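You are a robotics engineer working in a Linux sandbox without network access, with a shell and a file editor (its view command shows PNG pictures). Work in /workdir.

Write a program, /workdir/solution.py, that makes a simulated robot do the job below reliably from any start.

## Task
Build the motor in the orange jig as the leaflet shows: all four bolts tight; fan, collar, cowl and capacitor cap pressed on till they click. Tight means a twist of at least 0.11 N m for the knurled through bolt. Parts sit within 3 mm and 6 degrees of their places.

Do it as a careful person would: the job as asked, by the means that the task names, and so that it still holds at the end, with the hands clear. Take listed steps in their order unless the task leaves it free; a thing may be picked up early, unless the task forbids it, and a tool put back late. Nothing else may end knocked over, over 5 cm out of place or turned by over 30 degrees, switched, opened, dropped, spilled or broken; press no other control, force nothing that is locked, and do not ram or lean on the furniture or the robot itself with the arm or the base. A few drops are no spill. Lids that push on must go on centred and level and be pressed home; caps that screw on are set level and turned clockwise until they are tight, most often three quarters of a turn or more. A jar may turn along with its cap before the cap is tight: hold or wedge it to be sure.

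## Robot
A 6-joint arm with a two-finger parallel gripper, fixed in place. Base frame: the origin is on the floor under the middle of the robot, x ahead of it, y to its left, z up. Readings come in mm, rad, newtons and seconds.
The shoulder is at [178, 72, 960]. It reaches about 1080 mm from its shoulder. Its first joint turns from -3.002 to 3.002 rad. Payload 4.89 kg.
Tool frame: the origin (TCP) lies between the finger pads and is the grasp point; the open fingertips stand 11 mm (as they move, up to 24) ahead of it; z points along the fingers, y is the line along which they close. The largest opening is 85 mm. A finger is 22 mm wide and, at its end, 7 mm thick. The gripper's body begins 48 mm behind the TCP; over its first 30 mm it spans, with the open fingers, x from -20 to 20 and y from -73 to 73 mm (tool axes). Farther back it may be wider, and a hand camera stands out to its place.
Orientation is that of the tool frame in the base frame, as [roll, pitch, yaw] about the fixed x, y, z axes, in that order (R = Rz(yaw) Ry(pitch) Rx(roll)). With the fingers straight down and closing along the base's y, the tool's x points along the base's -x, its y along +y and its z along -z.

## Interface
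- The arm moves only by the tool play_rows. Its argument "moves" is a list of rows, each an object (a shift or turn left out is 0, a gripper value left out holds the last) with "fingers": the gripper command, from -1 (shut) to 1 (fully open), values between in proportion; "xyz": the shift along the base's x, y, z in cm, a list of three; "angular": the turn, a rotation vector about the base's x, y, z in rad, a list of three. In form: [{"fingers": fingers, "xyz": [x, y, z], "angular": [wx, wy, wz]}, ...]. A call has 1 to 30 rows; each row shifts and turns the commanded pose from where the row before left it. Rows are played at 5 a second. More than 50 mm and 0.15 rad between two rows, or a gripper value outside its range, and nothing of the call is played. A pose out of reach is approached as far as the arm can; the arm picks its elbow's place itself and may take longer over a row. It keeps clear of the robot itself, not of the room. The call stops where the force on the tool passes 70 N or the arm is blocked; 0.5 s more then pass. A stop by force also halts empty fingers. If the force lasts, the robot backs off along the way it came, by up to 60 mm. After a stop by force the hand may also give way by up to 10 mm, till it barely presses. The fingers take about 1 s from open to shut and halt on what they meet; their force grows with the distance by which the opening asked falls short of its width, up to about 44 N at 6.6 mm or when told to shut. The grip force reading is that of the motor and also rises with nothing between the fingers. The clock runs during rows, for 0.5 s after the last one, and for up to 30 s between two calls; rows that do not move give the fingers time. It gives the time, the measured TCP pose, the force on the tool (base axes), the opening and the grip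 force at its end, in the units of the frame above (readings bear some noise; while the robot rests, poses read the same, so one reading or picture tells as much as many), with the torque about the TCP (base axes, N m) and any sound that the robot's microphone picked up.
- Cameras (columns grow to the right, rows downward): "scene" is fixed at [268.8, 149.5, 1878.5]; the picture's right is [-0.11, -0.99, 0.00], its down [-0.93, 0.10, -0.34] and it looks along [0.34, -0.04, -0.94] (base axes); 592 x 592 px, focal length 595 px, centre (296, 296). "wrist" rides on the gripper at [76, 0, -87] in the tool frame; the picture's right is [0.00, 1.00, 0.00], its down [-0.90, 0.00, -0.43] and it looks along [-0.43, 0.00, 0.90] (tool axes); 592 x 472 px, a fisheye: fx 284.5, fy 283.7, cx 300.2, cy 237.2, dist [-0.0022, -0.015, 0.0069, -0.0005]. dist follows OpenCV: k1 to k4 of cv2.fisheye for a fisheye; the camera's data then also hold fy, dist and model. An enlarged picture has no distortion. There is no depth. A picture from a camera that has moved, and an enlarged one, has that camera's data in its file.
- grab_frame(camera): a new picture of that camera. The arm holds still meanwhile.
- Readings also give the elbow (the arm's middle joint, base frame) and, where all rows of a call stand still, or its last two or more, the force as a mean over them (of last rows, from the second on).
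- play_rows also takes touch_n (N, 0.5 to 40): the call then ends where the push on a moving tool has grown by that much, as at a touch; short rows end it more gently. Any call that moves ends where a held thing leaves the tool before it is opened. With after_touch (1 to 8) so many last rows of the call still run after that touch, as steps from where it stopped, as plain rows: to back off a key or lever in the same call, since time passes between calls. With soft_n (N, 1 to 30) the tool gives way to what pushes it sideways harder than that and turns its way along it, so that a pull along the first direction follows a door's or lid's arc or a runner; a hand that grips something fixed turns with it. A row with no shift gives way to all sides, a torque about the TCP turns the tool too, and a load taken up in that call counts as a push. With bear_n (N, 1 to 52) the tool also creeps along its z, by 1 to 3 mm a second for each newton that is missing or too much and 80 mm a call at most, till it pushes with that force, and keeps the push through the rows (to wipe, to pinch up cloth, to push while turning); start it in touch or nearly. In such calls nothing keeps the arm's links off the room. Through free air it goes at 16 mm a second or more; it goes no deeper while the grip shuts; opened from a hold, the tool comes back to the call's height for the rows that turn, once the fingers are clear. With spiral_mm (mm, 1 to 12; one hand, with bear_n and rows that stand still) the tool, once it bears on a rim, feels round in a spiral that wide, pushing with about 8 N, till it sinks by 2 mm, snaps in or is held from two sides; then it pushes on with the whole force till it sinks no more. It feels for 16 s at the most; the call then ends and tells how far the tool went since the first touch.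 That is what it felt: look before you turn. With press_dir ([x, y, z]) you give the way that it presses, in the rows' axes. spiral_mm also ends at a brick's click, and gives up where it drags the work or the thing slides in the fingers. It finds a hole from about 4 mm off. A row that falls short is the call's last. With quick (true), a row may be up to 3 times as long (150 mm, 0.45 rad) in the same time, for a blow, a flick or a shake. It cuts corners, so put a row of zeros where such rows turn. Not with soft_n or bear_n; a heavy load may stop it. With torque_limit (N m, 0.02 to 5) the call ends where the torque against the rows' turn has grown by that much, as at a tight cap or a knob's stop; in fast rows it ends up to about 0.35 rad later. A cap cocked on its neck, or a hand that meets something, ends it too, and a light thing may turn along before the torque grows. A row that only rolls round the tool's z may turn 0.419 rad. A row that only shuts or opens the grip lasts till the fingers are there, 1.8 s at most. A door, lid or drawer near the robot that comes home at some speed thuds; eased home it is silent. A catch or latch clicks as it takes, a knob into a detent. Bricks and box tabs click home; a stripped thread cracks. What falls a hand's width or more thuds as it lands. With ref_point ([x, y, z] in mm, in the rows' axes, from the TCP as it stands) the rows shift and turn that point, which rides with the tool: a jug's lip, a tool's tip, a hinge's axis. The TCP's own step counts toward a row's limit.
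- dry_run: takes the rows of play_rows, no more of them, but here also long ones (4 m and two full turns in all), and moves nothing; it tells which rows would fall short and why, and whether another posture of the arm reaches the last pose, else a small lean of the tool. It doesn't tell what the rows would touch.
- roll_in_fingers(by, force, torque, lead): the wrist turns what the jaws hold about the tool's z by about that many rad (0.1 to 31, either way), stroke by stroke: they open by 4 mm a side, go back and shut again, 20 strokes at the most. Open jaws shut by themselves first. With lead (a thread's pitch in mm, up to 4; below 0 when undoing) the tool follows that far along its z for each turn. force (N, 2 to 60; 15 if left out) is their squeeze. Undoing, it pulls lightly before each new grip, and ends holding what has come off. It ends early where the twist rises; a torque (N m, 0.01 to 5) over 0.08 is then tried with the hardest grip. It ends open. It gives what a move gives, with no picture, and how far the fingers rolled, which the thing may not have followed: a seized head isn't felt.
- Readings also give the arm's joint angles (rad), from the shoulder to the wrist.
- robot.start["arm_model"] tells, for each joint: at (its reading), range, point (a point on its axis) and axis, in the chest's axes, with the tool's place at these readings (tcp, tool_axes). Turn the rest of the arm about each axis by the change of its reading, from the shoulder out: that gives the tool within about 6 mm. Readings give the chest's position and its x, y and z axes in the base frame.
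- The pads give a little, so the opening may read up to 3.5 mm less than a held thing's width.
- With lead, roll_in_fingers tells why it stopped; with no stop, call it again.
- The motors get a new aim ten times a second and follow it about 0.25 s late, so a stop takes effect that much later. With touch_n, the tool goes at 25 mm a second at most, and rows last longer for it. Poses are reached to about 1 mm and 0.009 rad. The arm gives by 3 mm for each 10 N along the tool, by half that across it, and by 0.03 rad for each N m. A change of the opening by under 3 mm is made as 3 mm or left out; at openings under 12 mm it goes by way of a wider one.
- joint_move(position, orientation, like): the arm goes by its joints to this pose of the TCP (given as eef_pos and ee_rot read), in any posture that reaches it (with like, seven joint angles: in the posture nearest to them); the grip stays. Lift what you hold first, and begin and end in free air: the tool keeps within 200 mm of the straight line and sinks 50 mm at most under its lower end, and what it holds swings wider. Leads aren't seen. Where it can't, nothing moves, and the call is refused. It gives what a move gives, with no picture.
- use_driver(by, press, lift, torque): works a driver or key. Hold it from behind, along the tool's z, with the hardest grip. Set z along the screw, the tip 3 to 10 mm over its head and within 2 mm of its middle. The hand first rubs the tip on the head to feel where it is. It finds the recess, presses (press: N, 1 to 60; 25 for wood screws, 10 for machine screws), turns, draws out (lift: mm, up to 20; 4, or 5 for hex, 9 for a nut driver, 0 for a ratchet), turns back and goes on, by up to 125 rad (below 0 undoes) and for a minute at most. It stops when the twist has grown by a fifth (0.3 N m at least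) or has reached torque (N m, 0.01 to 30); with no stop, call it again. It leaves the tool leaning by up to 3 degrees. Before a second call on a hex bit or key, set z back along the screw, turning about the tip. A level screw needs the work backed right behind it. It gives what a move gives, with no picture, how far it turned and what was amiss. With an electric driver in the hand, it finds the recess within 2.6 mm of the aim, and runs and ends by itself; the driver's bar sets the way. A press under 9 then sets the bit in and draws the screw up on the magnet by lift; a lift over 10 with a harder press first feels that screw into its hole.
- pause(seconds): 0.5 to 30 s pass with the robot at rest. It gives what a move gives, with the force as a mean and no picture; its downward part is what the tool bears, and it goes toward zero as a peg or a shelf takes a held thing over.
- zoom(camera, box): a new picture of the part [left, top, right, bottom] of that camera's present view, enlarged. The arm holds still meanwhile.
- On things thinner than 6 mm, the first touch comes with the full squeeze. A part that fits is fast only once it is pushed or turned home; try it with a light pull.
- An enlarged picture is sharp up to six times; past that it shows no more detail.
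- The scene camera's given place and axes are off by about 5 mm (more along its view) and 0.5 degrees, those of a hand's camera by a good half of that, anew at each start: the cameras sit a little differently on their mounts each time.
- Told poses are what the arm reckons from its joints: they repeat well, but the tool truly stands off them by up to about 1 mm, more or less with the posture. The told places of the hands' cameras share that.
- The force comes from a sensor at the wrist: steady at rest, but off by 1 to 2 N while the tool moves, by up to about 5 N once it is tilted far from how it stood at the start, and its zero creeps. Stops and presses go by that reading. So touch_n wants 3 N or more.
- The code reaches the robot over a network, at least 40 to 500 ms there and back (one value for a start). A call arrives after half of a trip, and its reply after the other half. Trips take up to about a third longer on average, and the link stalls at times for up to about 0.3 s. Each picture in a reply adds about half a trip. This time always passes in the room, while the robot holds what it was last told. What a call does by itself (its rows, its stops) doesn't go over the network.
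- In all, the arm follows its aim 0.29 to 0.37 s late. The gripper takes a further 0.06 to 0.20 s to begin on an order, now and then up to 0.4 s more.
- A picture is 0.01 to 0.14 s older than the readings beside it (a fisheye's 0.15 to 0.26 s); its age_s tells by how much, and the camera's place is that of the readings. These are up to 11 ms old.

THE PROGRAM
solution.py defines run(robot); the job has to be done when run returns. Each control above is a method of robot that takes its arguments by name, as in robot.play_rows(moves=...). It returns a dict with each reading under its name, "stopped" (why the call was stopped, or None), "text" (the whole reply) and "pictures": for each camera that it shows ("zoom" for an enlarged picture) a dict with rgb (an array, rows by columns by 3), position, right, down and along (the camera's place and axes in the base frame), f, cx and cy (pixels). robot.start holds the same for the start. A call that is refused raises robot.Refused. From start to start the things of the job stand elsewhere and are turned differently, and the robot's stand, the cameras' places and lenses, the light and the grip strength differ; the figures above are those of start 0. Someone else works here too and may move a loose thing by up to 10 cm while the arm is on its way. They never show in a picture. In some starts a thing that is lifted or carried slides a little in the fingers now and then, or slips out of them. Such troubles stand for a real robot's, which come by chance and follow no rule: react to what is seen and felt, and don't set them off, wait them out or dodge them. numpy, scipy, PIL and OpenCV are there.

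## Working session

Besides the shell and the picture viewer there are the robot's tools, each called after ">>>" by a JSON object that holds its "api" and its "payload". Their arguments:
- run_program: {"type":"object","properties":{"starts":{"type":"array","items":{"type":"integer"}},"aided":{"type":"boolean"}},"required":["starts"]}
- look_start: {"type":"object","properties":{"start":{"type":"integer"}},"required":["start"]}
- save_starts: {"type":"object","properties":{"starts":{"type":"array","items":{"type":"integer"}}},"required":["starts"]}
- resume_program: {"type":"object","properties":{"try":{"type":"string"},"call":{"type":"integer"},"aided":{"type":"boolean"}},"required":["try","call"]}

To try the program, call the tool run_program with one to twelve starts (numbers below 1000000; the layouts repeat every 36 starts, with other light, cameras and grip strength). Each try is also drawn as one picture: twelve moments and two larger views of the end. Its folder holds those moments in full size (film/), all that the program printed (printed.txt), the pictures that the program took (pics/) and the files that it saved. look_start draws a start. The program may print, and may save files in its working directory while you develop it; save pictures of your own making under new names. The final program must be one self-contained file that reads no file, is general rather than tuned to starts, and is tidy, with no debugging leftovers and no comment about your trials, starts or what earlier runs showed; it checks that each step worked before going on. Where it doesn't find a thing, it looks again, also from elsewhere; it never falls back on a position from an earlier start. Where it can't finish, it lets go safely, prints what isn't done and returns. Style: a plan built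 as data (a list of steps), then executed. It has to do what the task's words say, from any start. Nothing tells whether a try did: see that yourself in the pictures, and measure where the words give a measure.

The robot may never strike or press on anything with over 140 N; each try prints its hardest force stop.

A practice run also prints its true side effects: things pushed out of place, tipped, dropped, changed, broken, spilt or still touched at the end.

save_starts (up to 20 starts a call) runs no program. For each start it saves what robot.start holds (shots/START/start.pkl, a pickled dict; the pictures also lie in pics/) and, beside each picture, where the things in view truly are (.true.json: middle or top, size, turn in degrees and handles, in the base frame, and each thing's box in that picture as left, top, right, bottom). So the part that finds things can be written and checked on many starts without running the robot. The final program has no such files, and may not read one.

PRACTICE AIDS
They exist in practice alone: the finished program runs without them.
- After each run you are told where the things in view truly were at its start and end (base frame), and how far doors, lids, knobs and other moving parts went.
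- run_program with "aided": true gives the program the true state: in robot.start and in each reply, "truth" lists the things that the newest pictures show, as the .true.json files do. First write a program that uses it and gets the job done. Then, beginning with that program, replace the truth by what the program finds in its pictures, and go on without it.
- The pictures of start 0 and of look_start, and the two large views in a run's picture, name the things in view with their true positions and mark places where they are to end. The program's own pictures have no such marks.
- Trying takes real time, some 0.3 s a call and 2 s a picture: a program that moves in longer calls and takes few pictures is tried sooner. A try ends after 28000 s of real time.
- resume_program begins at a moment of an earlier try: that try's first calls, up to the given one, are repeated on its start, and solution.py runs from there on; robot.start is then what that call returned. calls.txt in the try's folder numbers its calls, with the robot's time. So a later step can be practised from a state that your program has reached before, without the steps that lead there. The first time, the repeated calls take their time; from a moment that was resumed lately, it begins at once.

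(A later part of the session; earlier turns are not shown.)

```bash
cd /workdir && grep -E "^ *#(37[0-6]|39[5-9]|42[6-9]) [0-9]+s" runs/043_start218/log.txt | cut -c1-200; c() { grep -v "^ *#[0-9]* [0-9]*s " runs/043_start$1/log.txt | awk -v a="== $2" -v b="== $3" 'index($0,a)==1{f=1} index($0,b)==1{f=0} f' | grep -v "hold-loose\|scan .*share -\?0.[0-4]\|mark " | sed 's/moved \[[^]]*\] \[[^]]*\]//; s/  */ /g' | uniq | cut -c1-112; }; c 220 "rear shield" "fan" | sed -n '8,32p'; grep -E "aside|grasp (sleeve|collar|rotor)" runs/043_start224/log.txt runs/043_start219/log.txt | cut -c5-; c 223 "front bearing" "xxx" | tail -22
```

```text
      #370 678s play_  [480. 627. 789.] F [-2.3, 2.4, 1.9] w 24.0  
      #372 680s play_ {'touch_n': 7} [494.  622.9 779.6] F [-2.3, 1.8, 2.0] w 24.0 {'the forearm leant on something, up to 53 N': '', 'hardest press of base, trunk or arm so far': '53 N'} 
      #373 682s play_  [493.8 622.8 779.5] F [-1.7, 2.0, 3.9] w 0.0 {'the forearm leant on something, up to 53 N': '', 'hardest press of base, trunk or arm so far': '53 N'} 
      #374 683s play_  [494.9 623.1 781.2] F [-2.4, 1.8, 1.6] w 24.0 {'the forearm leant on something, up to 61 N': '', 'hardest press of base, trunk or arm so far': '61 N'} 
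      #375 686s play_  [494.9 618.1 927.6] F [-2.3, 2.2, 1.1] w 24.0 {'the forearm leant on something, up to 61 N': '', 'hardest press of base, trunk or arm so far': '61 N'} 
      #376 691s play_  [ 539.   597.4 1003.7] F [-0.5, 0.8, 0.7] w 85.1 {'hardest press of base, trunk or arm so far': '61 N'} 
      #396 761s play_  [480.1 626.6 788.3] F [-2.0, 1.9, 2.3] w 24.0 {'hardest press of base, trunk or arm so far': '61 N'} 
      #397 763s play_ {'touch_n': 7} [493.5 623.1 781.5] F [-2.5, 2.1, 1.7] w 24.0 {'the forearm leant on something, up to 61 N': '', 'hardest press of base, trunk or arm so far': '61 N'} 
      #398 764s play_  [493.1 622.  780.5] F [-2.1, 2.1, 2.2] w 0.0 {'the forearm leant on something, up to 61 N': '', 'hardest press of base, trunk or arm so far': '61 N'} 
      #399 766s play_  [494.1 623.3 782.1] F [-2.0, 1.9, 2.2] w 24.0 {'the forearm leant on something, up to 63 N': '', 'hardest press of base, trunk or arm so far': '63 N'} 
      #427 872s play_ {'touch_n': 7} [501.1 622.3 770.8] F [-1.6, 1.8, 1.6] w 24.0 {'hardest press of base, trunk or arm so far': '63 N'} 
      #428 873s play_  [501.1 622.3 771. ] F [-1.5, 1.7, 1.6] w 14.7 {'hardest press of base, trunk or arm so far': '63 N'} 
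      #429 874s play_  [501.3 622.2 785.2] F [-2.0, 1.9, 0.7] w 14.7 {'hardest press of base, trunk or arm so far': '63 N'} 
 #219 scan rear shield: share 1.00 at [258.8 657.8 0.1] ERR [-0.2 -0.2 -0.4] tilt 0
 grasp rear shield 0 0 40
 #221 locate rear shield: share 0.92 at [259.4 658.2 0.2] ERR [ 0.5 0.2 -0.4] tilt 0
 #223 locate rear shield: share 0.83 at [259.6 658.3 0.2] ERR [ 0.6 0.3 -0.4] tilt 0
 #227 hold rear shield: share 0.91 at [259.2 658. 14.3] ERR [ 0.2 0. -0.2] tilt 0
 ** moved white cooling fan [448. 614. 751.] (call 227) -> [450. 623. 751.] call 228
 ** dropped on purpose at [474.8 535.07 182.01]
!! rear shield: a part slipped out of the fingers
 #234 locate rear shield: share 0.63 at [495.3 523.7 102.7] ERR [ 179.4 -181.2 102.2] tilt 0
 grasp rear shield 0 0 40
 #236 locate rear shield: share 0.66 at [495.5 523.6 102.6] ERR [ 179.6 -181.3 102.1] tilt 0
 #238 locate rear shield: share 0.68 at [495.5 523.7 102.5] ERR [ 179.6 -181.3 101.9] tilt 0
!! rear shield: the fingers missed the rear shield
 #244 locate rear shield: share 0.66 at [495.2 523.4 102.8] ERR [ 179.2 -181.5 102.2] tilt 0
 grasp rear shield 0 0 40
 #246 locate rear shield: share 0.63 at [495.5 523.5 102.3] ERR [ 179.5 -181.4 101.7] tilt 0
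 #248 locate rear shield: share 0.65 at [495.7 523.9 102.3] ERR [ 179.8 -181.1 101.7] tilt 0
!! rear shield: the fingers missed the rear shield
 #254 locate rear shield: share 0.35 at [494.2 520.3 110. ] ERR [ 178.2 -184.7 109.4] tilt 0
 #257 scan rear shield: share 0.96 at [315.4 704.3 -0. ] ERR [-0.6 -0.7 -0.6] tilt 0
 grasp rear shield 0 0 40
 #259 locate rear shield: share 0.89 at [315.7 705.1 0.1] ERR [-0.3 0.1 -0.5] tilt 0
 #261 locate rear shield: share 0.85 at [315.8 705. -0.2] ERR [-0.1 -0. -0.7] tilt 0
 #265 hold rear shield: share 0.89 at [315.7 705. 14.5] ERR [-0.3 -0. -1. ] tilt 0
 #267 hold rear shield: share 0.92 at [495.6 523.2 178.7] ERR [-0.4 0.2 -0.8] tilt 0
/043_start224/log.txt:   grasp rotor 0.78 0.0 40.6
/043_start224/log.txt:   grasp rotor 0 0 7.8
/043_start224/log.txt:   grasp sleeve 0 0 16
/043_start224/log.txt:   grasp sleeve 0 0 16
/043_start224/log.txt:   grasp sleeve 0 0 16
/043_start224/log.txt:   grasp collar 0 0 17
/043_start224/log.txt:   grasp collar 0 0 17
/043_start219/log.txt:   aside rotor 1.57 37
/043_start219/log.txt:   grasp rotor 0.78 0.0 40.6
/043_start219/log.txt:   grasp rotor 0 0 7.8
/043_start219/log.txt:   grasp sleeve 0 0 16
 #115 scan bearing: share 0.97 at [563.3 551.1 0.1] ERR [-124.7 3.1 -13.2] tilt 0
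 grasp bearing 0 0 30
 #117 locate bearing: share 0.95 at [563.6 550.9 -0.1] ERR [-124.4 2.9 -13.3] tilt 0
 #119 locate bearing: share 0.91 at [563.7 550.9 -0.2] ERR [-124.3 2.9 -13.4] tilt 0
 #123 hold bearing: share 0.88 at [563.7 550.9 13.2] ERR [ 0.7 -0.1 -0.1] tilt 180
 ** dropped on purpose at [477.18 557.3 62.06]
!! front bearing: a part slipped out of the fingers
 #130 locate bearing: share 0.13 at [458.4 557.8 46.9] ERR [-31.6 1.8 -0.4] tilt 155
!! front bearing: not to be seen: bearing
 #207 locate bearing: share 0.18 at [457.9 557.8 47. ] ERR [-32.1 1.8 -0.3] tilt 155
!! front bearing: not to be seen: bearing
 #283 locate bearing: share 0.17 at [458.3 557.6 46.9] ERR [-31.7 1.6 -0.4] tilt 155
 #286 scan bearing: share 0.82 at [488.3 556. 47.5] ERR [ 0.2 -0. -0.2] tilt 155
 #292 size bearing: share 0.74 at [488.4 556. 47.4] ERR [ 0.3 0. -0.3] tilt 155
 grasp bearing 0 0 30
 #294 locate bearing: share 0.98 at [488.3 555.8 47.6] ERR [ 0.2 -0.2 -0.1] tilt 155
 #296 locate bearing: share 0.91 at [488.2 556. 47.8] ERR [0.1 0. 0.1] tilt 155
 #300 hold bearing: share 0.87 at [488.5 556.6 62.2] ERR [ 0.4 -0.4 0.5] tilt 155
 #302 hold bearing: share 0.81 at [459.5 558.9 65.4] ERR [ 0.5 -0.1 0.2] tilt 180
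 lowered 2.14 [ 0.4 -0.11] [ 0.4 -1.6 0.4]
 #308 locate bearing: share 0.97 at [460.3 558.2 46.9] ERR [ 0.3 -0.8 -2.4] tilt 180
!! The motor is built.
```

```bash
cd /workdir; wc -l src/*
```

```text
      0 src/__pycache__
    223 src/a_arm.py
    191 src/b_shapes.py
    250 src/c_vision.py
    188 src/d_bench.py
    130 src/e_finder.py
     31 src/f_eye.py
    375 src/g_hands.py
    218 src/h_scout.py
      5 src/head.txt
    268 src/i_job.py
   1879 total
```

```bash
cd /workdir; cat src/head.txt src/a_arm.py
```

```text
"""Builds the fan motor in the orange jig, as the leaflet shows.

The hand's camera finds every thing by its colours and measures it by fitting a model of its edges. PLAN lists the
steps; each checks its own outcome, and is tried again, with a new search for its part, if that is not right.
"""
from dataclasses import dataclass

import cv2
import numpy as np
from scipy.optimize import least_squares
from scipy.spatial.transform import Rotation

# ---------------------------------------------------------------- poses
# Lengths are in mm and angles in rad. A pose is a 4 x 4 matrix in the base frame.

UP = np.array([0.0, 0.0, 1.0])
FINGERS_DOWN = np.diag([-1.0, 1.0, -1.0])


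class Trouble(Exception):
    """A step did not work out."""


class Dropped(Trouble):
    """What the fingers held has left them."""


def unit(v):
    return v / np.maximum(np.linalg.norm(v, axis=-1, keepdims=True), 1e-9)


def wrap(angle, period=2 * np.pi):
    return (angle + period / 2) % period - period / 2


def level(angle):
    """The horizontal unit vector with this bearing."""
    return np.array([np.cos(angle), np.sin(angle), 0.0])


def turn(vector):
    return Rotation.from_rotvec(vector).as_matrix()


def turn_vector(matrix):
    return Rotation.from_matrix(matrix).as_rotvec()


def pose(place=(0, 0, 0), axes=np.eye(3)):
    result = np.eye(4)
    result[:3, :3], result[:3, 3] = axes, place
    return result


def upright(place, yaw=0.0):
    return pose(place, turn(yaw * UP))


def shifted(start, by):
    return pose(start[:3, 3] + by, start[:3, :3])


def apply(frame, points):
    return np.asarray(points, float) @ frame[:3, :3].T + frame[:3, 3]


def inverse(frame):
    return pose(-frame[:3, :3].T @ frame[:3, 3], frame[:3, :3].T)


def yaw_and_lean(axes):
    """Splits a turn into one about the vertical and the lean (a rotation vector) before it."""
    yaw = np.arctan2(axes[1, 0] - axes[0, 1], axes[0, 0] + axes[1, 1])
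    return yaw, turn_vector(turn(-yaw * UP) @ axes)


def yaw_of(frame):
    return yaw_and_lean(frame[:3, :3])[0]


def lean_of(frame):
    return np.arccos(np.clip(frame[2, 2], -1, 1))


def hand_axes(heading, tilt=0.0):
    """Fingers down with the camera looking along the heading; a tilt swings the fingers that way."""
    return turn(heading * UP) @ turn([0, -tilt, 0]) @ FINGERS_DOWN


def heading_of(tool):
    return yaw_and_lean(tool[:3, :3] @ FINGERS_DOWN)[0]


# ---------------------------------------------------------------- the arm

WRIST_BACK, WRIST_LINK, WRIST_ASIDE, ARM_REACH = 242.0, 100.0, 127.0, 805.0
MAX_ROLL = 2.85
FULL_OPENING = 85.0


def tip_ahead(opening):
    """How far the fingertips stand ahead of the TCP."""
    return np.interp(opening, [0, 12, 25, 42, 53, 64, 75, 85], [24, 24.2, 23.9, 22.3, 20.4, 17.8, 14.6, 11])


def finger_command(opening):
    return float(np.clip(2 * opening / FULL_OPENING - 1, -1, 1))


class Arm:
    """The robot's controls, with the newest readings."""

    def __init__(self, robot):
        self.robot = robot
        self.shoulder = np.array(robot.start["arm_model"]["point"][0]) + robot.start["chest position"]
        self.clicks, self.loaded = 0, False
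        self.note(robot.start)

    def note(self, reply):
        self.reply = reply
        self.tool = pose(reply["eef_pos"], Rotation.from_euler("xyz", reply["ee_rot"]).as_matrix())
        self.force = np.array(reply["wrist_force"], float)
        self.opening = reply["width"]
        heard = reply.get("heard", "")
        self.clicks += ("snap" in heard or "click" in heard) - ("pop" in heard)
        return reply

    @property
    def place(self):
        return self.tool[:3, 3]

    def play(self, rows, **options):
        """Plays the rows; returns why they were stopped, or None."""
        for first in range(0, len(rows), 30):
            reply = self.note(self.robot.play_rows(moves=rows[first:first + 30], **options))
            if self.loaded and "left the tool" in (reply["stopped"] or ""):
                raise Dropped("a part slipped out of the fingers")
            if reply["stopped"]:
                return reply["stopped"]
        return None

    def rest(self, seconds=0.5):
        self.note(self.robot.pause(seconds=seconds))

    def set_opening(self, opening):
        self.play([{"fingers": finger_command(opening)}])

    def wrist(self, tool):
        """The two wrist joints' centres and the axis of the arm's plane for a tool pose."""
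        outer = tool[:3, 3] - WRIST_BACK * tool[:3, 2]
        x, y, _ = outer - self.shoulder
        bearing = np.arctan2(y, x) - np.arcsin(min(WRIST_ASIDE / np.hypot(x, y), 1))
        aside = level(bearing + np.pi / 2)
        return outer, outer - WRIST_LINK * unit(np.cross(tool[:3, 2], aside)), aside

    def roll(self, tool):
        """The last joint's angle for a tool pose."""
        outer, inner, aside = self.wrist(tool)
        ahead = unit(outer - inner)
        return np.arctan2(ahead @ tool[:3, 1], -ahead @ tool[:3, 0])

    def reaches(self, tool):
        _, inner, aside = self.wrist(tool)
        stretch = np.linalg.norm(inner - WRIST_ASIDE * aside - self.shoulder)
        return 200 < stretch < ARM_REACH and abs(self.roll(tool)) < MAX_ROLL

    def way(self, goal, count, start=None):
        """Poses from the start to the goal, turning the way round that the last joint allows."""
        start = self.tool if start is None else start
        (h0, lean0), (h1, lean1) = (yaw_and_lean(t[:3, :3] @ FINGERS_DOWN) for t in (start, goal))
        b0, b1 = (np.arctan2(t[1, 3], t[0, 3]) for t in (start, goal))
        swing = self.roll(start) - self.roll(goal) + b1 - b0
        swing += wrap(h1 - h0 - swing)
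        return [pose(start[:3, 3] * (1 - s) + goal[:3, 3] * s,
                     turn((h0 + s * swing) * UP) @ turn(lean0 * (1 - s) + lean1 * s) @ FINGERS_DOWN)
                for s in np.linspace(0, 1, count + 1)]

    @staticmethod
    def rows_through(poses, step, swing):
        """Rows that lead through these poses, evenly paced."""
        spins = [turn_vector(b[:3, :3] @ a[:3, :3].T) for a, b in zip(poses, poses[1:])]
        shifts = [b[:3, 3] - a[:3, 3] for a, b in zip(poses, poses[1:])]
        costs = [max(np.linalg.norm(d) / step, np.linalg.norm(w) / swing, 1e-6) for d, w in zip(shifts, spins)]
        marks = np.r_[0, np.cumsum(costs)]
        rows, last = [], poses[0]
        for mark in np.linspace(0, marks[-1], int(np.ceil(marks[-1])) + 1)[1:]:
            k = min(np.searchsorted(marks, mark, "right") - 1, len(costs) - 1)
            s = (mark - marks[k]) / costs[k]
            here = pose(poses[k][:3, 3] + s * shifts[k], turn(s * spins[k]) @ poses[k][:3, :3])
            rows.append(row(here[:3, 3] - last[:3, 3], turn_vector(here[:3, :3] @ last[:3, :3].T)))
            last = here
        return rows

    def follow(self, legs, step=40.0, swing=0.14, opening=None):
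        """Moves through free air along each list of poses, and comes to rest after each."""
        rows, last = [], self.tool
        for leg in legs:
            rows += self.rows_through([last, *leg], step, swing) + [row()]
            last = leg[-1]
        if opening is not None:
            rows[0]["fingers"] = finger_command(opening)
        stopped = self.play(rows)
        if stopped:
            raise Trouble("the arm was stopped on its way: " + stopped)

    def move(self, goal, **pace):
        self.follow([self.way(goal, 12)[1:]], **pace)

    def trim(self, goal, within=0.55):
        """Closes the last millimetre sideways. The arm skips smaller steps, so it swings out and back."""
        for _ in range(3):
            miss = (goal[:3, 3] - self.place) * [1, 1, 0]
            if np.linalg.norm(miss) < within:
                return
            self.play([row(miss + 1.5 * unit(miss)), row(-1.5 * unit(miss)), row()])

    def feel(self, by, force=4.0, step=3.0, **options):
        """Shifts the tool in a straight line; returns whether a touch ended that early."""
        count = max(1, int(np.ceil(np.linalg.norm(by) / step)))
        return self.play([row(np.asarray(by) / count)] * count, touch_n=force, **options) is not None

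    def shift(self, by, step=20.0):
        count = max(1, int(np.ceil(np.linalg.norm(by) / step)))
        return self.play([row(np.asarray(by) / count)] * count)


def row(shift=(0, 0, 0), spin=(0, 0, 0)):
    return {"xyz": [float(v) / 10 for v in shift], "angular": [float(v) for v in spin]}
```

```bash
cd /workdir; cat src/b_shapes.py src/d_bench.py
```

```text
from a_arm import *  # dev

# ---------------------------------------------------------------- the things' shapes
# Each has its origin under the middle of its foot, with z along its axis.


def ring(z, radius, centre=(0, 0), arc=(0, 2 * np.pi), least=5):
    """Points and directions along a circular edge."""
    count = int(np.clip((arc[1] - arc[0]) * radius / 1.5, least, 36 * (arc[1] - arc[0]) / (2 * np.pi) + 1))
    a = arc[0] + (np.arange(count) + 0.5) / count * (arc[1] - arc[0])
    return np.stack([centre[0] + radius * np.cos(a), centre[1] + radius * np.sin(a), z + 0 * a,
                     -np.sin(a), np.cos(a), 0 * a], 1)


def line(start, end, count=10):
    start, end = np.array(start, float), np.array(end, float)
    return np.c_[np.linspace(start, end, count), np.tile(unit(end - start), (count, 1))]


def fourfold(*edges):
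    edges = np.vstack(edges)
    return np.vstack([np.c_[edges[:, :3] @ r.T, edges[:, 3:] @ r.T]
                      for r in (turn(k * np.pi / 2 * UP) for k in range(4))])


def square(z, half, straight):
    return fourfold(line((half, -straight, z), (half, straight, z), 12))


def block(z0, z1, half_x, half_y, centre=(0, 0), corner=0.0):
    return [*centre, half_x, half_y, corner, z0, z1]


def drum(z0, z1, radius, centre=(0, 0)):
    return block(z0, z1, radius, radius, centre, radius)


def distance_to(solids, points):
    """Signed distance from points to the nearest of these blocks and drums."""
    nearest = np.full(points.shape[:-1], np.inf)
    x, y, z = points[..., 0], points[..., 1], points[..., 2]
    for cx, cy, half_x, half_y, corner, z0, z1 in solids:
        dx, dy = np.abs(x - cx) - half_x + corner, np.abs(y - cy) - half_y + corner
        side = np.hypot(np.maximum(dx, 0), np.maximum(dy, 0)) + np.minimum(np.maximum(dx, dy), 0) - corner
        high = np.maximum(z0 - z, z - z1)
        nearest = np.minimum(nearest, np.hypot(np.maximum(side, 0), np.maximum(high, 0))
                             + np.minimum(np.maximum(side, high), 0))
    return nearest


class Shape:
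    """edges: what a camera sees of it; solids: the room it takes; colours (z, radius from, to, colour): rings
    round its axis; flanks (radius, z0, z1): round sides seen in outline; period: the turn after which it looks
    the same (0 if it is round); toppled (z, radius, slope, colours): its thickest place, the slope of its axis
    and the colours round that place when it lies on its side."""

    def __init__(self, edges, solids, colours, flanks=(), period=0.0, toppled=None):
        self.edges, self.solids, self.flanks = np.vstack(edges), np.array(solids, float), flanks
        self.colours, self.period, self.toppled = colours, period, toppled
        self.height = self.solids[:, 6].max()
        self.radius = max(np.hypot(abs(s[0]) + s[2] - s[4], abs(s[1]) + s[3] - s[4]) + s[4] for s in self.solids)
        self.slender = bool(self.height > 6 * self.radius)

    def outline(self, eye):
        """The edges that are seen from this point of the shape's own frame."""
        edges = [self.edges]
        for radius, z0, z1 in self.flanks:
            spread = np.arccos(min(radius / max(np.hypot(eye[0], eye[1]), 1e-6), 1))
            if np.hypot(eye[0], eye[1]) > 0.2 * abs(eye[2] - z1) and spread > 0.5:
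                for side in (-spread, spread):
                    foot = radius * level(np.arctan2(eye[1], eye[0]) + side)
                    edges.append(line(foot + z0 * UP, foot + z1 * UP, int(np.clip((z1 - z0) / 2.5, 4, 16))))
        edges = np.vstack(edges)
        return edges[~hidden(self.solids, edges[:, :3], eye)]

    def hull(self):
        return np.vstack([surface(solid) for solid in self.solids])


def surface(solid):
    """Points on the surface of a block or drum."""
    cx, cy, half_x, half_y, corner, z0, z1 = solid
    count = 16 if corner > 16 else 8
    a = (np.arange(count) + 0.5) * 2 * np.pi / count
    rim = np.c_[cx + np.sign(np.cos(a)) * (half_x - corner) + corner * np.cos(a),
                cy + np.sign(np.sin(a)) * (half_y - corner) + corner * np.sin(a)]
    rim = np.vstack([rim, (rim + np.roll(rim, 1, 0)) / 2]) if half_x - corner > 20 else rim
    return np.vstack([np.c_[rim, np.full(len(rim), z)] for z in np.linspace(z0, z1, int((z1 - z0) / 25) + 2)])


def hidden(solids, points, eye):
    """Whether the solids stand between each point and the eye."""
    solids, rays = np.asarray(solids, float), unit(eye - points)
    low = np.r_[(solids[:, :2] - solids[:, 2:4]).min(0), solids[:, 5].min()]
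    high = np.r_[(solids[:, :2] + solids[:, 2:4]).max(0), solids[:, 6].max()]
    crossings = np.sort([(corner - points) / (rays + 1e-9) for corner in (low, high)], 0)
    gone = np.maximum(crossings[0].max(1), 0) + 1.2
    leaves = np.minimum(crossings[1].min(1), np.linalg.norm(eye - points, axis=1))
    blocked = np.zeros(len(points), bool)
    for _ in range(14):
        going = np.flatnonzero((gone < leaves) & ~blocked)
        if not len(going):
            break
        room = distance_to(solids, points[going] + gone[going, None] * rays[going])
        blocked[going] = room < -0.15
        gone[going] += np.maximum(room, 0) + 1.5
    return blocked


QUARTER, LYING = np.pi / 2, 0.8
BOLT_HOLES = [(33, 33), (-33, 33), (-33, -33), (33, -33)]
CUP = (63.0, 0.0)
RACK_SLOTS = [(54.0 + 32 * k, 0.0) for k in range(4)]

SHAPES = {
    "jig": Shape(
        [square(6, 64, 48), fourfold(*(line((x, s * 28, 41), (x, s * 40, 41), 4) for x in (45.5, 50) for s in (-1, 1)))],
        [block(0, 6, 64, 64, corner=4)]
        + [solid for i in (-1, 1) for j in (-1, 1) for solid in (
            block(0, 34, 12, 12, (38 * i, 38 * j)), drum(0, 10, 5, (58 * i, 58 * j)),
            block(0, 41, 3.8, 8, (46.2 * i, 34 * j)), block(0, 41, 8, 3.8, (34 * i, 46.2 * j)))],
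        [(6, 30, 60, "orange"), (6, 88, 100, "not orange")], period=QUARTER),
    "rack": Shape(
        [ring(52, 5.4), square(52, 20, 17), *(line((25, y, 40), (160, y, 40), 36) for y in (-20, 20))],
        [block(0, 52, 20, 20), block(0, 40, 94, 20, (74, 0)), block(0, 6, 116, 11, (74, 0))],
        [(52, 0, 4, "dark"), (52, 7, 18, "wood")], period=2 * np.pi),
    "rest": Shape(
        [line((-18, y, 3), (18, y, 3)) for y in (-25, 25)] + [line((x, -23, 3), (x, 23, 3)) for x in (-20, 20)]
        + [line((s * 13.5, y, 14), (s * 17, y, 14), 3) for y in (-5, 5) for s in (-1, 1)],
        [block(0, 3, 20, 25), block(0, 14, 18, 5)], [(3, 13, 20, "wood"), (3, 33, 38, "not wood")], period=np.pi),
    "leaflet": Shape(
        [line((0, -200, 0), (0, 200, 0), 30), line((163, -200, 260), (163, 200, 260), 30)]
        + [line((8, y, 13), (155, y, 247), 20) for y in (-210, 210)],
        [block(0, 26 * (k + 1), 163 - 16.3 * k, 210, (163, 0)) for k in range(10)], [], period=2 * np.pi),
    "front shield": Shape(
        [square(8, 42, 34), fourfold(ring(8, 2.8, (33, 33))), ring(18, 20), ring(18, 16.8), ring(13, 7)],
        [block(0, 8, 42, 42, corner=6), drum(0, 13, 20)] + [drum(0, 14, 2, 38 * level(k * QUARTER)[:2]) for k in range(4)],
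        [(8, 24, 39, "pale"), (13, 0, 4, "not pale"), (8, 58, 66, "not pale")], period=QUARTER),
    "rear shield": Shape(
        [square(3.2, 46, 37), square(8, 42, 34), fourfold(ring(8, 3, (33, 33)), ring(8, 2.4, (38, 0))),
         ring(20, 5.95), ring(20, 19)],
        [block(0, 3.2, 46, 46, corner=7), block(0, 8, 42, 42, corner=6), drum(0, 20, 20)],
        [(8, 24, 39, "pale"), (20, 8, 17, "pale"), (20, 0, 4, "not pale"), (8, 62, 70, "not pale")], period=QUARTER),
    "stator": Shape(
        [square(68, 42, 34), fourfold(ring(68, 3, (33, 33))), ring(68, 34), ring(34, 15.5, CUP), ring(34, 14.3, CUP)],
        [block(0, 68, 42, 42, corner=6), drum(0, 34, 15.5, CUP), block(0, 53, 7, 22, (-49, 0))]
        + [drum(0, 74, 2, 38 * level(k * QUARTER)[:2]) for k in range(4)],
        [(68, 35, 41, "teal"), (66, 0, 30, "not teal")], period=2 * np.pi),
    "cowl": Shape(
        [square(37.5, 45.5, 34), ring(56.5, 18),
         fourfold(*(ring(37.5, r, arc=(0.22, QUARTER - 0.22)) for r in (29.5, 32.8, 36, 39.3)))],
        [block(0, 37.5, 45.5, 45.5, corner=10), drum(0, 57.5, 18)],
        [(57.5, 0, 16, "teal"), (37.5, 40, 45, "teal"), (37.5, 62, 70, "not teal")], period=QUARTER),
    "fan": Shape(
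        [ring(21.8, 4.1), ring(21.8, 10.05), ring(1.8, 34.05)], [drum(0, 1.8, 34), drum(0, 21.8, 10)],
        [(4, 14, 32, "pale"), (2, 37, 43, "not pale"), (21.8, 0, 3, "not pale")]),
    "rotor": Shape(
        [ring(z, r) for z, r in ((1.2, 3.7), (2.7, 4.7), (51, 17.3), (54, 20.3), (84.9, 20.4), (88, 17.4), (88, 4.7),
                                 (125.7, 4.6), (155.6, 3.95), (157.7, 2.65))],
        [drum(2.7, 125.7, 4.7), drum(54, 84.9, 20.3), drum(51, 88, 17.3), drum(1.2, 155.6, 3.8), drum(0, 157.7, 2.6)],
        [(88, 7, 16, "grey"), (70, 27, 33, "not grey")], [(4.75, 4, 48), (20.3, 55, 84), (4.7, 90, 123), (3.85, 128, 154)],
        toppled=(69, 20.4, 0.0, [(24, 0, 16, "grey"), (24, 31, 38, "not grey")])),
    "bearing": Shape(
        [ring(9, r) for r in (5.9, 7.62, 11.76, 14.2)], [drum(0, 9, 15)],
        [(9, 8.4, 11, "red"), (9, 12.6, 14.2, "not red"), (9, 0, 6.6, "not red")]),
    "washer": Shape(
        [ring(2, 5.3), ring(2, 12), ring(0, 12)], [drum(0, 2, 12)],
        [(2, 6.1, 7.4, "red"), (2, 8, 11, "red"), (2, 14, 17, "not red"), (2, 0, 3, "not red")]),
    "sleeve": Shape(
        [ring(19, 5.9), ring(19, 8.02), ring(0, 8)], [drum(0, 19, 8)],
        [(19, 6, 7.8, "brass"), (19, 0, 4, "dark"), (19, 14, 18, "not brass")], [(8, 2, 17)],
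        toppled=(9.5, 8, 0.0, [(8, 0, 7, "brass"), (8, 15, 19, "not brass")])),
    "collar": Shape(
        [ring(9, 4.92), ring(9, 8.52), ring(8.2, 4.1), ring(0, 8.5)], [drum(0, 9, 8.5)],
        [(9, 5, 7.8, "black"), (9, 0, 3.5, "dark"), (5, 12, 16, "not grey")], [(8.5, 1.5, 7.5)],
        toppled=(4.5, 8.5, 0.0, [(8.5, 0, 4, "black"), (8.5, 13, 17, "not grey")])),
    "cap": Shape(
        [ring(14.3, 12), ring(12.8, 13.5), ring(0, 13.5)], [drum(0, 12.8, 13.5), drum(0, 14.3, 12)],
        [(14.3, 0, 11, "black"), (7, 18, 22, "not grey")], [(13.5, 2, 11)],
        toppled=(7, 13.5, 0.0, [(13.5, 0, 6.5, "black"), (13.5, 19, 23, "not grey")])),
    "capacitor": Shape(
        [ring(55, 9.2), ring(53.5, 10.6), ring(48, 12.5), ring(42, 12.5), ring(34, 12.5), ring(0, 12.5)],
        [drum(0, 48, 12.5), drum(0, 53.5, 10.6), drum(0, 55, 9.2)],
        [(55, 0, 8, "grey"), (55, 19, 23, "not grey")], [(12.5, 4, 46)],
        toppled=(24, 12.5, 0.0, [(12.5, 0, 9, "grey"), (12.5, 34, 40, "not grey")])),
    "bolt": Shape(
        [ring(93.1, 6.57), ring(92.1, 7.32), ring(80.8, 7.37), ring(14.2, 2.4, least=36), ring(0, 2.45, least=36)],
        [drum(0, 81, 2.3), drum(80.8, 92.1, 7.35), drum(80.8, 93.1, 6.55)],
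        [(93.1, 0, 5.5, "grey")], [(2.45, 2, 13), (2.23, 16, 76), (7.45, 82, 91)],
        toppled=(86.5, 7.8, 0.062, [(8, 0, 5.5, "grey"), (8, 13, 17, "not grey")])),
}
from c_vision import *  # dev

# ---------------------------------------------------------------- the bench and the room on it

REST_HEIGHT, BOLT_SOCKET, ROTOR_SOCKET, RACK_FLOOR = 14.0, 36.0, 48.0, 4.0


class Thing:
    """loose: a part that is yet to be fitted; astray: not surely at `at`; socket: how deep it stands in a hole;
    turned: how far it has been screwed in; in_vain: the styles of grasp with which it did not go in."""

    def __init__(self, kind, at, loose=True, socket=0.0):
        self.kind, self.at, self.loose, self.socket = kind, at, loose, socket
        self.astray, self.turned, self.in_vain = False, 0.0, []

    @property
    def shape(self):
        return SHAPES[self.kind]

    @property
    def middle(self):
        return apply(self.at, [0, 0, self.shape.height / 2])

    @property
    def lying(self):
        return bool(lean_of(self.at) > LYING)


def hand_balls(opening, tip):
    """Balls (x, y, z, radius in the tool frame) that cover the gripper and its camera."""
    half = opening / 2
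    outline = np.array([(13, -49, 18), (half, tip - 38, 18), (half, tip - 37, 11), (half, tip, 11), (half + 7, tip, 11),
                        (half + 14, tip - 6, 11), (half + 14, tip - 28, 11), (half + 31, tip - 42, 14),
                        (half + 31, tip - 56, 14), (63 + opening / 10, -63 - opening / 4, 14)])
    finger = np.vstack([np.linspace(a, b, int(np.linalg.norm((b - a)[:2]) / 5) + 1, endpoint=False)
                        for a, b in zip(outline, outline[1:])])
    balls = [(across * wide, side * y, z, 0) for y, z, wide in finger for side in (-1, 1) for across in (-1, 0, 1)]
    balls += [(0, y, z, 20) for y in (-36, -18, 0, 18, 36) for z in (-69, -90)]
    balls += [(x, y, -98, 16) for x in (-36, 58, 83) for y in (-24, -8, 8, 24)]
    return np.array(balls + [(0, 0, z, 42) for z in range(-125, -230, -25)] + [(0, 0, -WRIST_BACK, 70)], float)


def finger_solids(opening):
    """What hides things from the hand's camera (tool frame)."""
    tip = tip_ahead(opening)
    return [block(-110, -49, 21, 40)] + [solid for side in (-1, 1) for solid in (
        block(tip - 38, tip + 0.5, 12, 4.5, (0, side * (opening / 2 + 3.5))),
        block(tip - 45, tip - 3, 12, 8, (0, side * (opening / 2 + 8))),
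        block(tip - 60, tip - 35, 15, 16, (0, side * (opening / 2 + 16))))]


def carried(balls, frames):
    """These balls at each of the frames."""
    frames = np.asarray(frames)
    centres = balls[:, :3] @ np.swapaxes(frames[:, :3, :3], 1, 2) + frames[:, None, :3, 3]
    return np.concatenate([centres, np.broadcast_to(balls[:, 3:], centres.shape[:2] + (1,))], -1)


class Bench:
    """What is known to stand on the table. The jig's pose, with x away from the robot, is the table's frame."""

    def __init__(self, jig):
        self.frame, self.table, self.things = jig, jig[2, 3], [Thing("jig", jig, loose=False)]

    def add(self, *details):
        self.things.append(Thing(*details))
        return self.things[-1]

    def all(self, kind):
        return [thing for thing in self.things if thing.kind == kind]

    def one(self, kind):
        return self.all(kind)[0]

    def others(self, *left_out):
        return [thing for thing in self.things if thing not in left_out]

    def screens(self, *left_out):
        return [(thing.at, thing.shape.solids) for thing in self.others(*left_out) if not thing.astray]

    def spans(self, points, margin=0.0):
        """Whether the points lie over the part of the table that is worked on."""
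        x, y, _ = np.moveaxis(apply(inverse(self.frame), points), -1, 0)
        return (x > margin - 250) & (x < 380 - margin) & (np.abs(y) < 600 - margin)

    @staticmethod
    def room(balls, things, enough):
        """For each set of balls, the least gap to these things."""
        gaps = np.full(balls.shape[:-1], float(enough))
        for thing in things:
            local, radii = apply(inverse(thing.at), balls[..., :3]), balls[..., 3]
            near = ((np.hypot(local[..., 0], local[..., 1]) < thing.shape.radius + radii + enough)
                    & (local[..., 2] < thing.shape.height + radii + enough))
            if near.any():
                gaps[near] = np.minimum(gaps[near], distance_to(thing.shape.solids, local[near]) - radii[near])
        return gaps.min(-1)

    def gap(self, point):
        return self.room(np.r_[point, 0][None], self.things, 50)

    def admits(self, shape, at):
        """Whether such a thing can be there without passing through the others; if it lies, it may sag into them."""
        hull = shape.hull()
        if lean_of(at) > LYING:
            hull[:, :2] = hull[:, :2].clip(-6, 6)
        return self.room(np.c_[apply(at, hull), np.zeros(len(hull))], self.things, 1) > -4

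    def holds_up(self, thing, at):
        """Whether the thing, in this pose, would lean on another one without sinking into the table."""
        hull = np.pad(apply(at, thing.shape.hull()), ((0, 0), (0, 1)))
        return self.headroom(hull) > -2 and self.room(hull, self.others(thing), 9) < 8

    def on_rest(self, thing):
        return any(np.linalg.norm(apply(rest.at, REST_HEIGHT * UP) - thing.middle) < 6 for rest in self.all("rest"))

    def ledges(self, point):
        """The heights over the table at which a part may lie round this point: on a small one, or on a broad top."""
        return sorted({9} | {round(thing.at[2, 3] - self.table + solid[6]) for thing in self.things
                       for solid in thing.shape.solids if solid[2:4].min() > 17 and thing.kind != "leaflet"
                       and not thing.lying and np.linalg.norm((thing.middle - point)[:2]) < thing.shape.radius + 40})

    def open_spots(self, thing, shoulder):
        """Roomy places on the table, near the thing and within easy reach."""
        spots = apply(self.frame, grid((180, 450), 30))
        spots = spots[self.spans(spots, 85) & (np.abs(np.linalg.norm((spots - shoulder)[:, :2], axis=1) - 600) < 170)]
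        room = self.room(np.c_[spots, np.zeros(len(spots))][:, None], self.others(thing), 130)
        distance = np.linalg.norm(spots - thing.middle, axis=1)
        return spots[np.argsort(np.abs(distance - 150) - 6 * room)[:3]]

    def headroom(self, balls):
        return (balls[..., 2] - balls[..., 3]).min(-1) - self.table


# ---------------------------------------------------------------- grasps

# Over a part's end: the width gripped, and how high above its foot the fingertips come.
END_GRIPS = {"front shield": (40, 9.8), "bearing": (30, 3), "stator": (84, 35), "rotor": (7.8, 133),
             "sleeve": (16, 8), "washer": (24, -2.5), "rear shield": (40, 10), "bolt": (14.8, 82),
             "fan": (20, 12.5), "collar": (17, 2), "cowl": (36, 40), "capacitor": (25, 37), "cap": (27, 3)}
# Across a part that lies: the width, the place along its axis, how far the fingers pass the axis, and how much
# less sure that hold is.
SIDE_GRIPS = {"rotor": [(40.6, 70, 14, 0), (40.6, 68, 8, 0), (9.6, 102, 9, 4), (9.6, 36, 9, 4), (40.6, 69, 3, 7)],
              "sleeve": [(16, 12, 6, 0)], "capacitor": [(25, 41, 10.5, 0), (25, 26, 7, 1), (25, 10, 7, 1)],
              "collar": [(17, 4, 7, 0), (17, 5.5, 6, 1)], "cap": [(27, 5, 10, 0), (27, 7.5, 8, 1)],
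              "bolt": [(14.8, 87, 5.5, 0), (14.8, 87, 3.5, 0), (4.6, 62, 3.5, 4), (4.6, 35, 2.8, 4)]}
# By two end faces of a part that lies: the width, the place along its axis, and how far the fingers pass the axis.
FACE_GRIPS = {"rotor": [(37, 69.5, -7)], "bolt": [(12.3, 87, -3.2)], "sleeve": [(19, 9.5, 5.2), (19, 9.5, 1.6)],
              "capacitor": [(55, 27.5, 8), (55, 27.5, 2.5)], "collar": [(9, 4.5, 5.5), (9, 4.5, 1.7)],
              "cap": [(14.3, 7, 8.8), (14.3, 7, 2.7)]}
HEADROOM = 1.2


class Grasp:
    """A way to hold a part: `hand` is the tool's pose in the part's frame. The tool comes from the part's upper
    end, turned by the azimuth and pitched away from its axis; `aside` moves the pads off the part's middle;
    `play` is how much wider than the part the fingers open."""

    def __init__(self, azimuth, pitch, width, height, beyond=None, drawback=0.0, aside=0.0, play=9.0):
        axes, tip = hand_axes(0, pitch), tip_ahead(width)
        corners = np.array([[-11, 0, tip], [11, 0, tip]]) @ axes.T
        if beyond is None:
            crossing = axes @ [7 * np.clip(pitch / 0.5, -1, 1), 0, tip]
            place = [aside - crossing[0], 0, height - corners[:, 2].min()]
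        else:
            side = np.sign(pitch)
            crossing = axes @ [-11 * side * np.clip(2 - abs(pitch) / (np.pi / 4), -1, 1), 0, tip]
            place = [side * (beyond - (side * corners[:, 0]).max()), 0, height - crossing[2]]
        self.hand = upright([0, 0, 0], azimuth) @ pose(place, axes)
        self.width, self.pitch, self.aside, self.drawback = width, pitch, aside, drawback
        self.opening, self.style = min(width + play, FULL_OPENING), (pitch, height, aside)
        self.balls = hand_balls(self.opening, tip)
        self.pads = np.array([(x, side * width / 2, tip, 0) for x in (-11, -5, 0, 5, 11) for side in (-1, 1)])


def endwise_grasp(azimuth, grip, aside, roll):
    """A grasp of a lying part with the fingers closing along its axis."""
    grasp = Grasp(azimuth, QUARTER, *grip, 4.0, aside)
    grasp.hand = grasp.hand @ upright([0, 0, 0], roll) @ pose([aside, 0, 0])
    return grasp


def backed(tool, by):
    """The tool drawn back along its own axis."""
    return shifted(tool, -by * tool[:3, 2])


def tilt_of(tool):
    return np.arccos(np.clip(-tool[2, 2], -1, 1))
```

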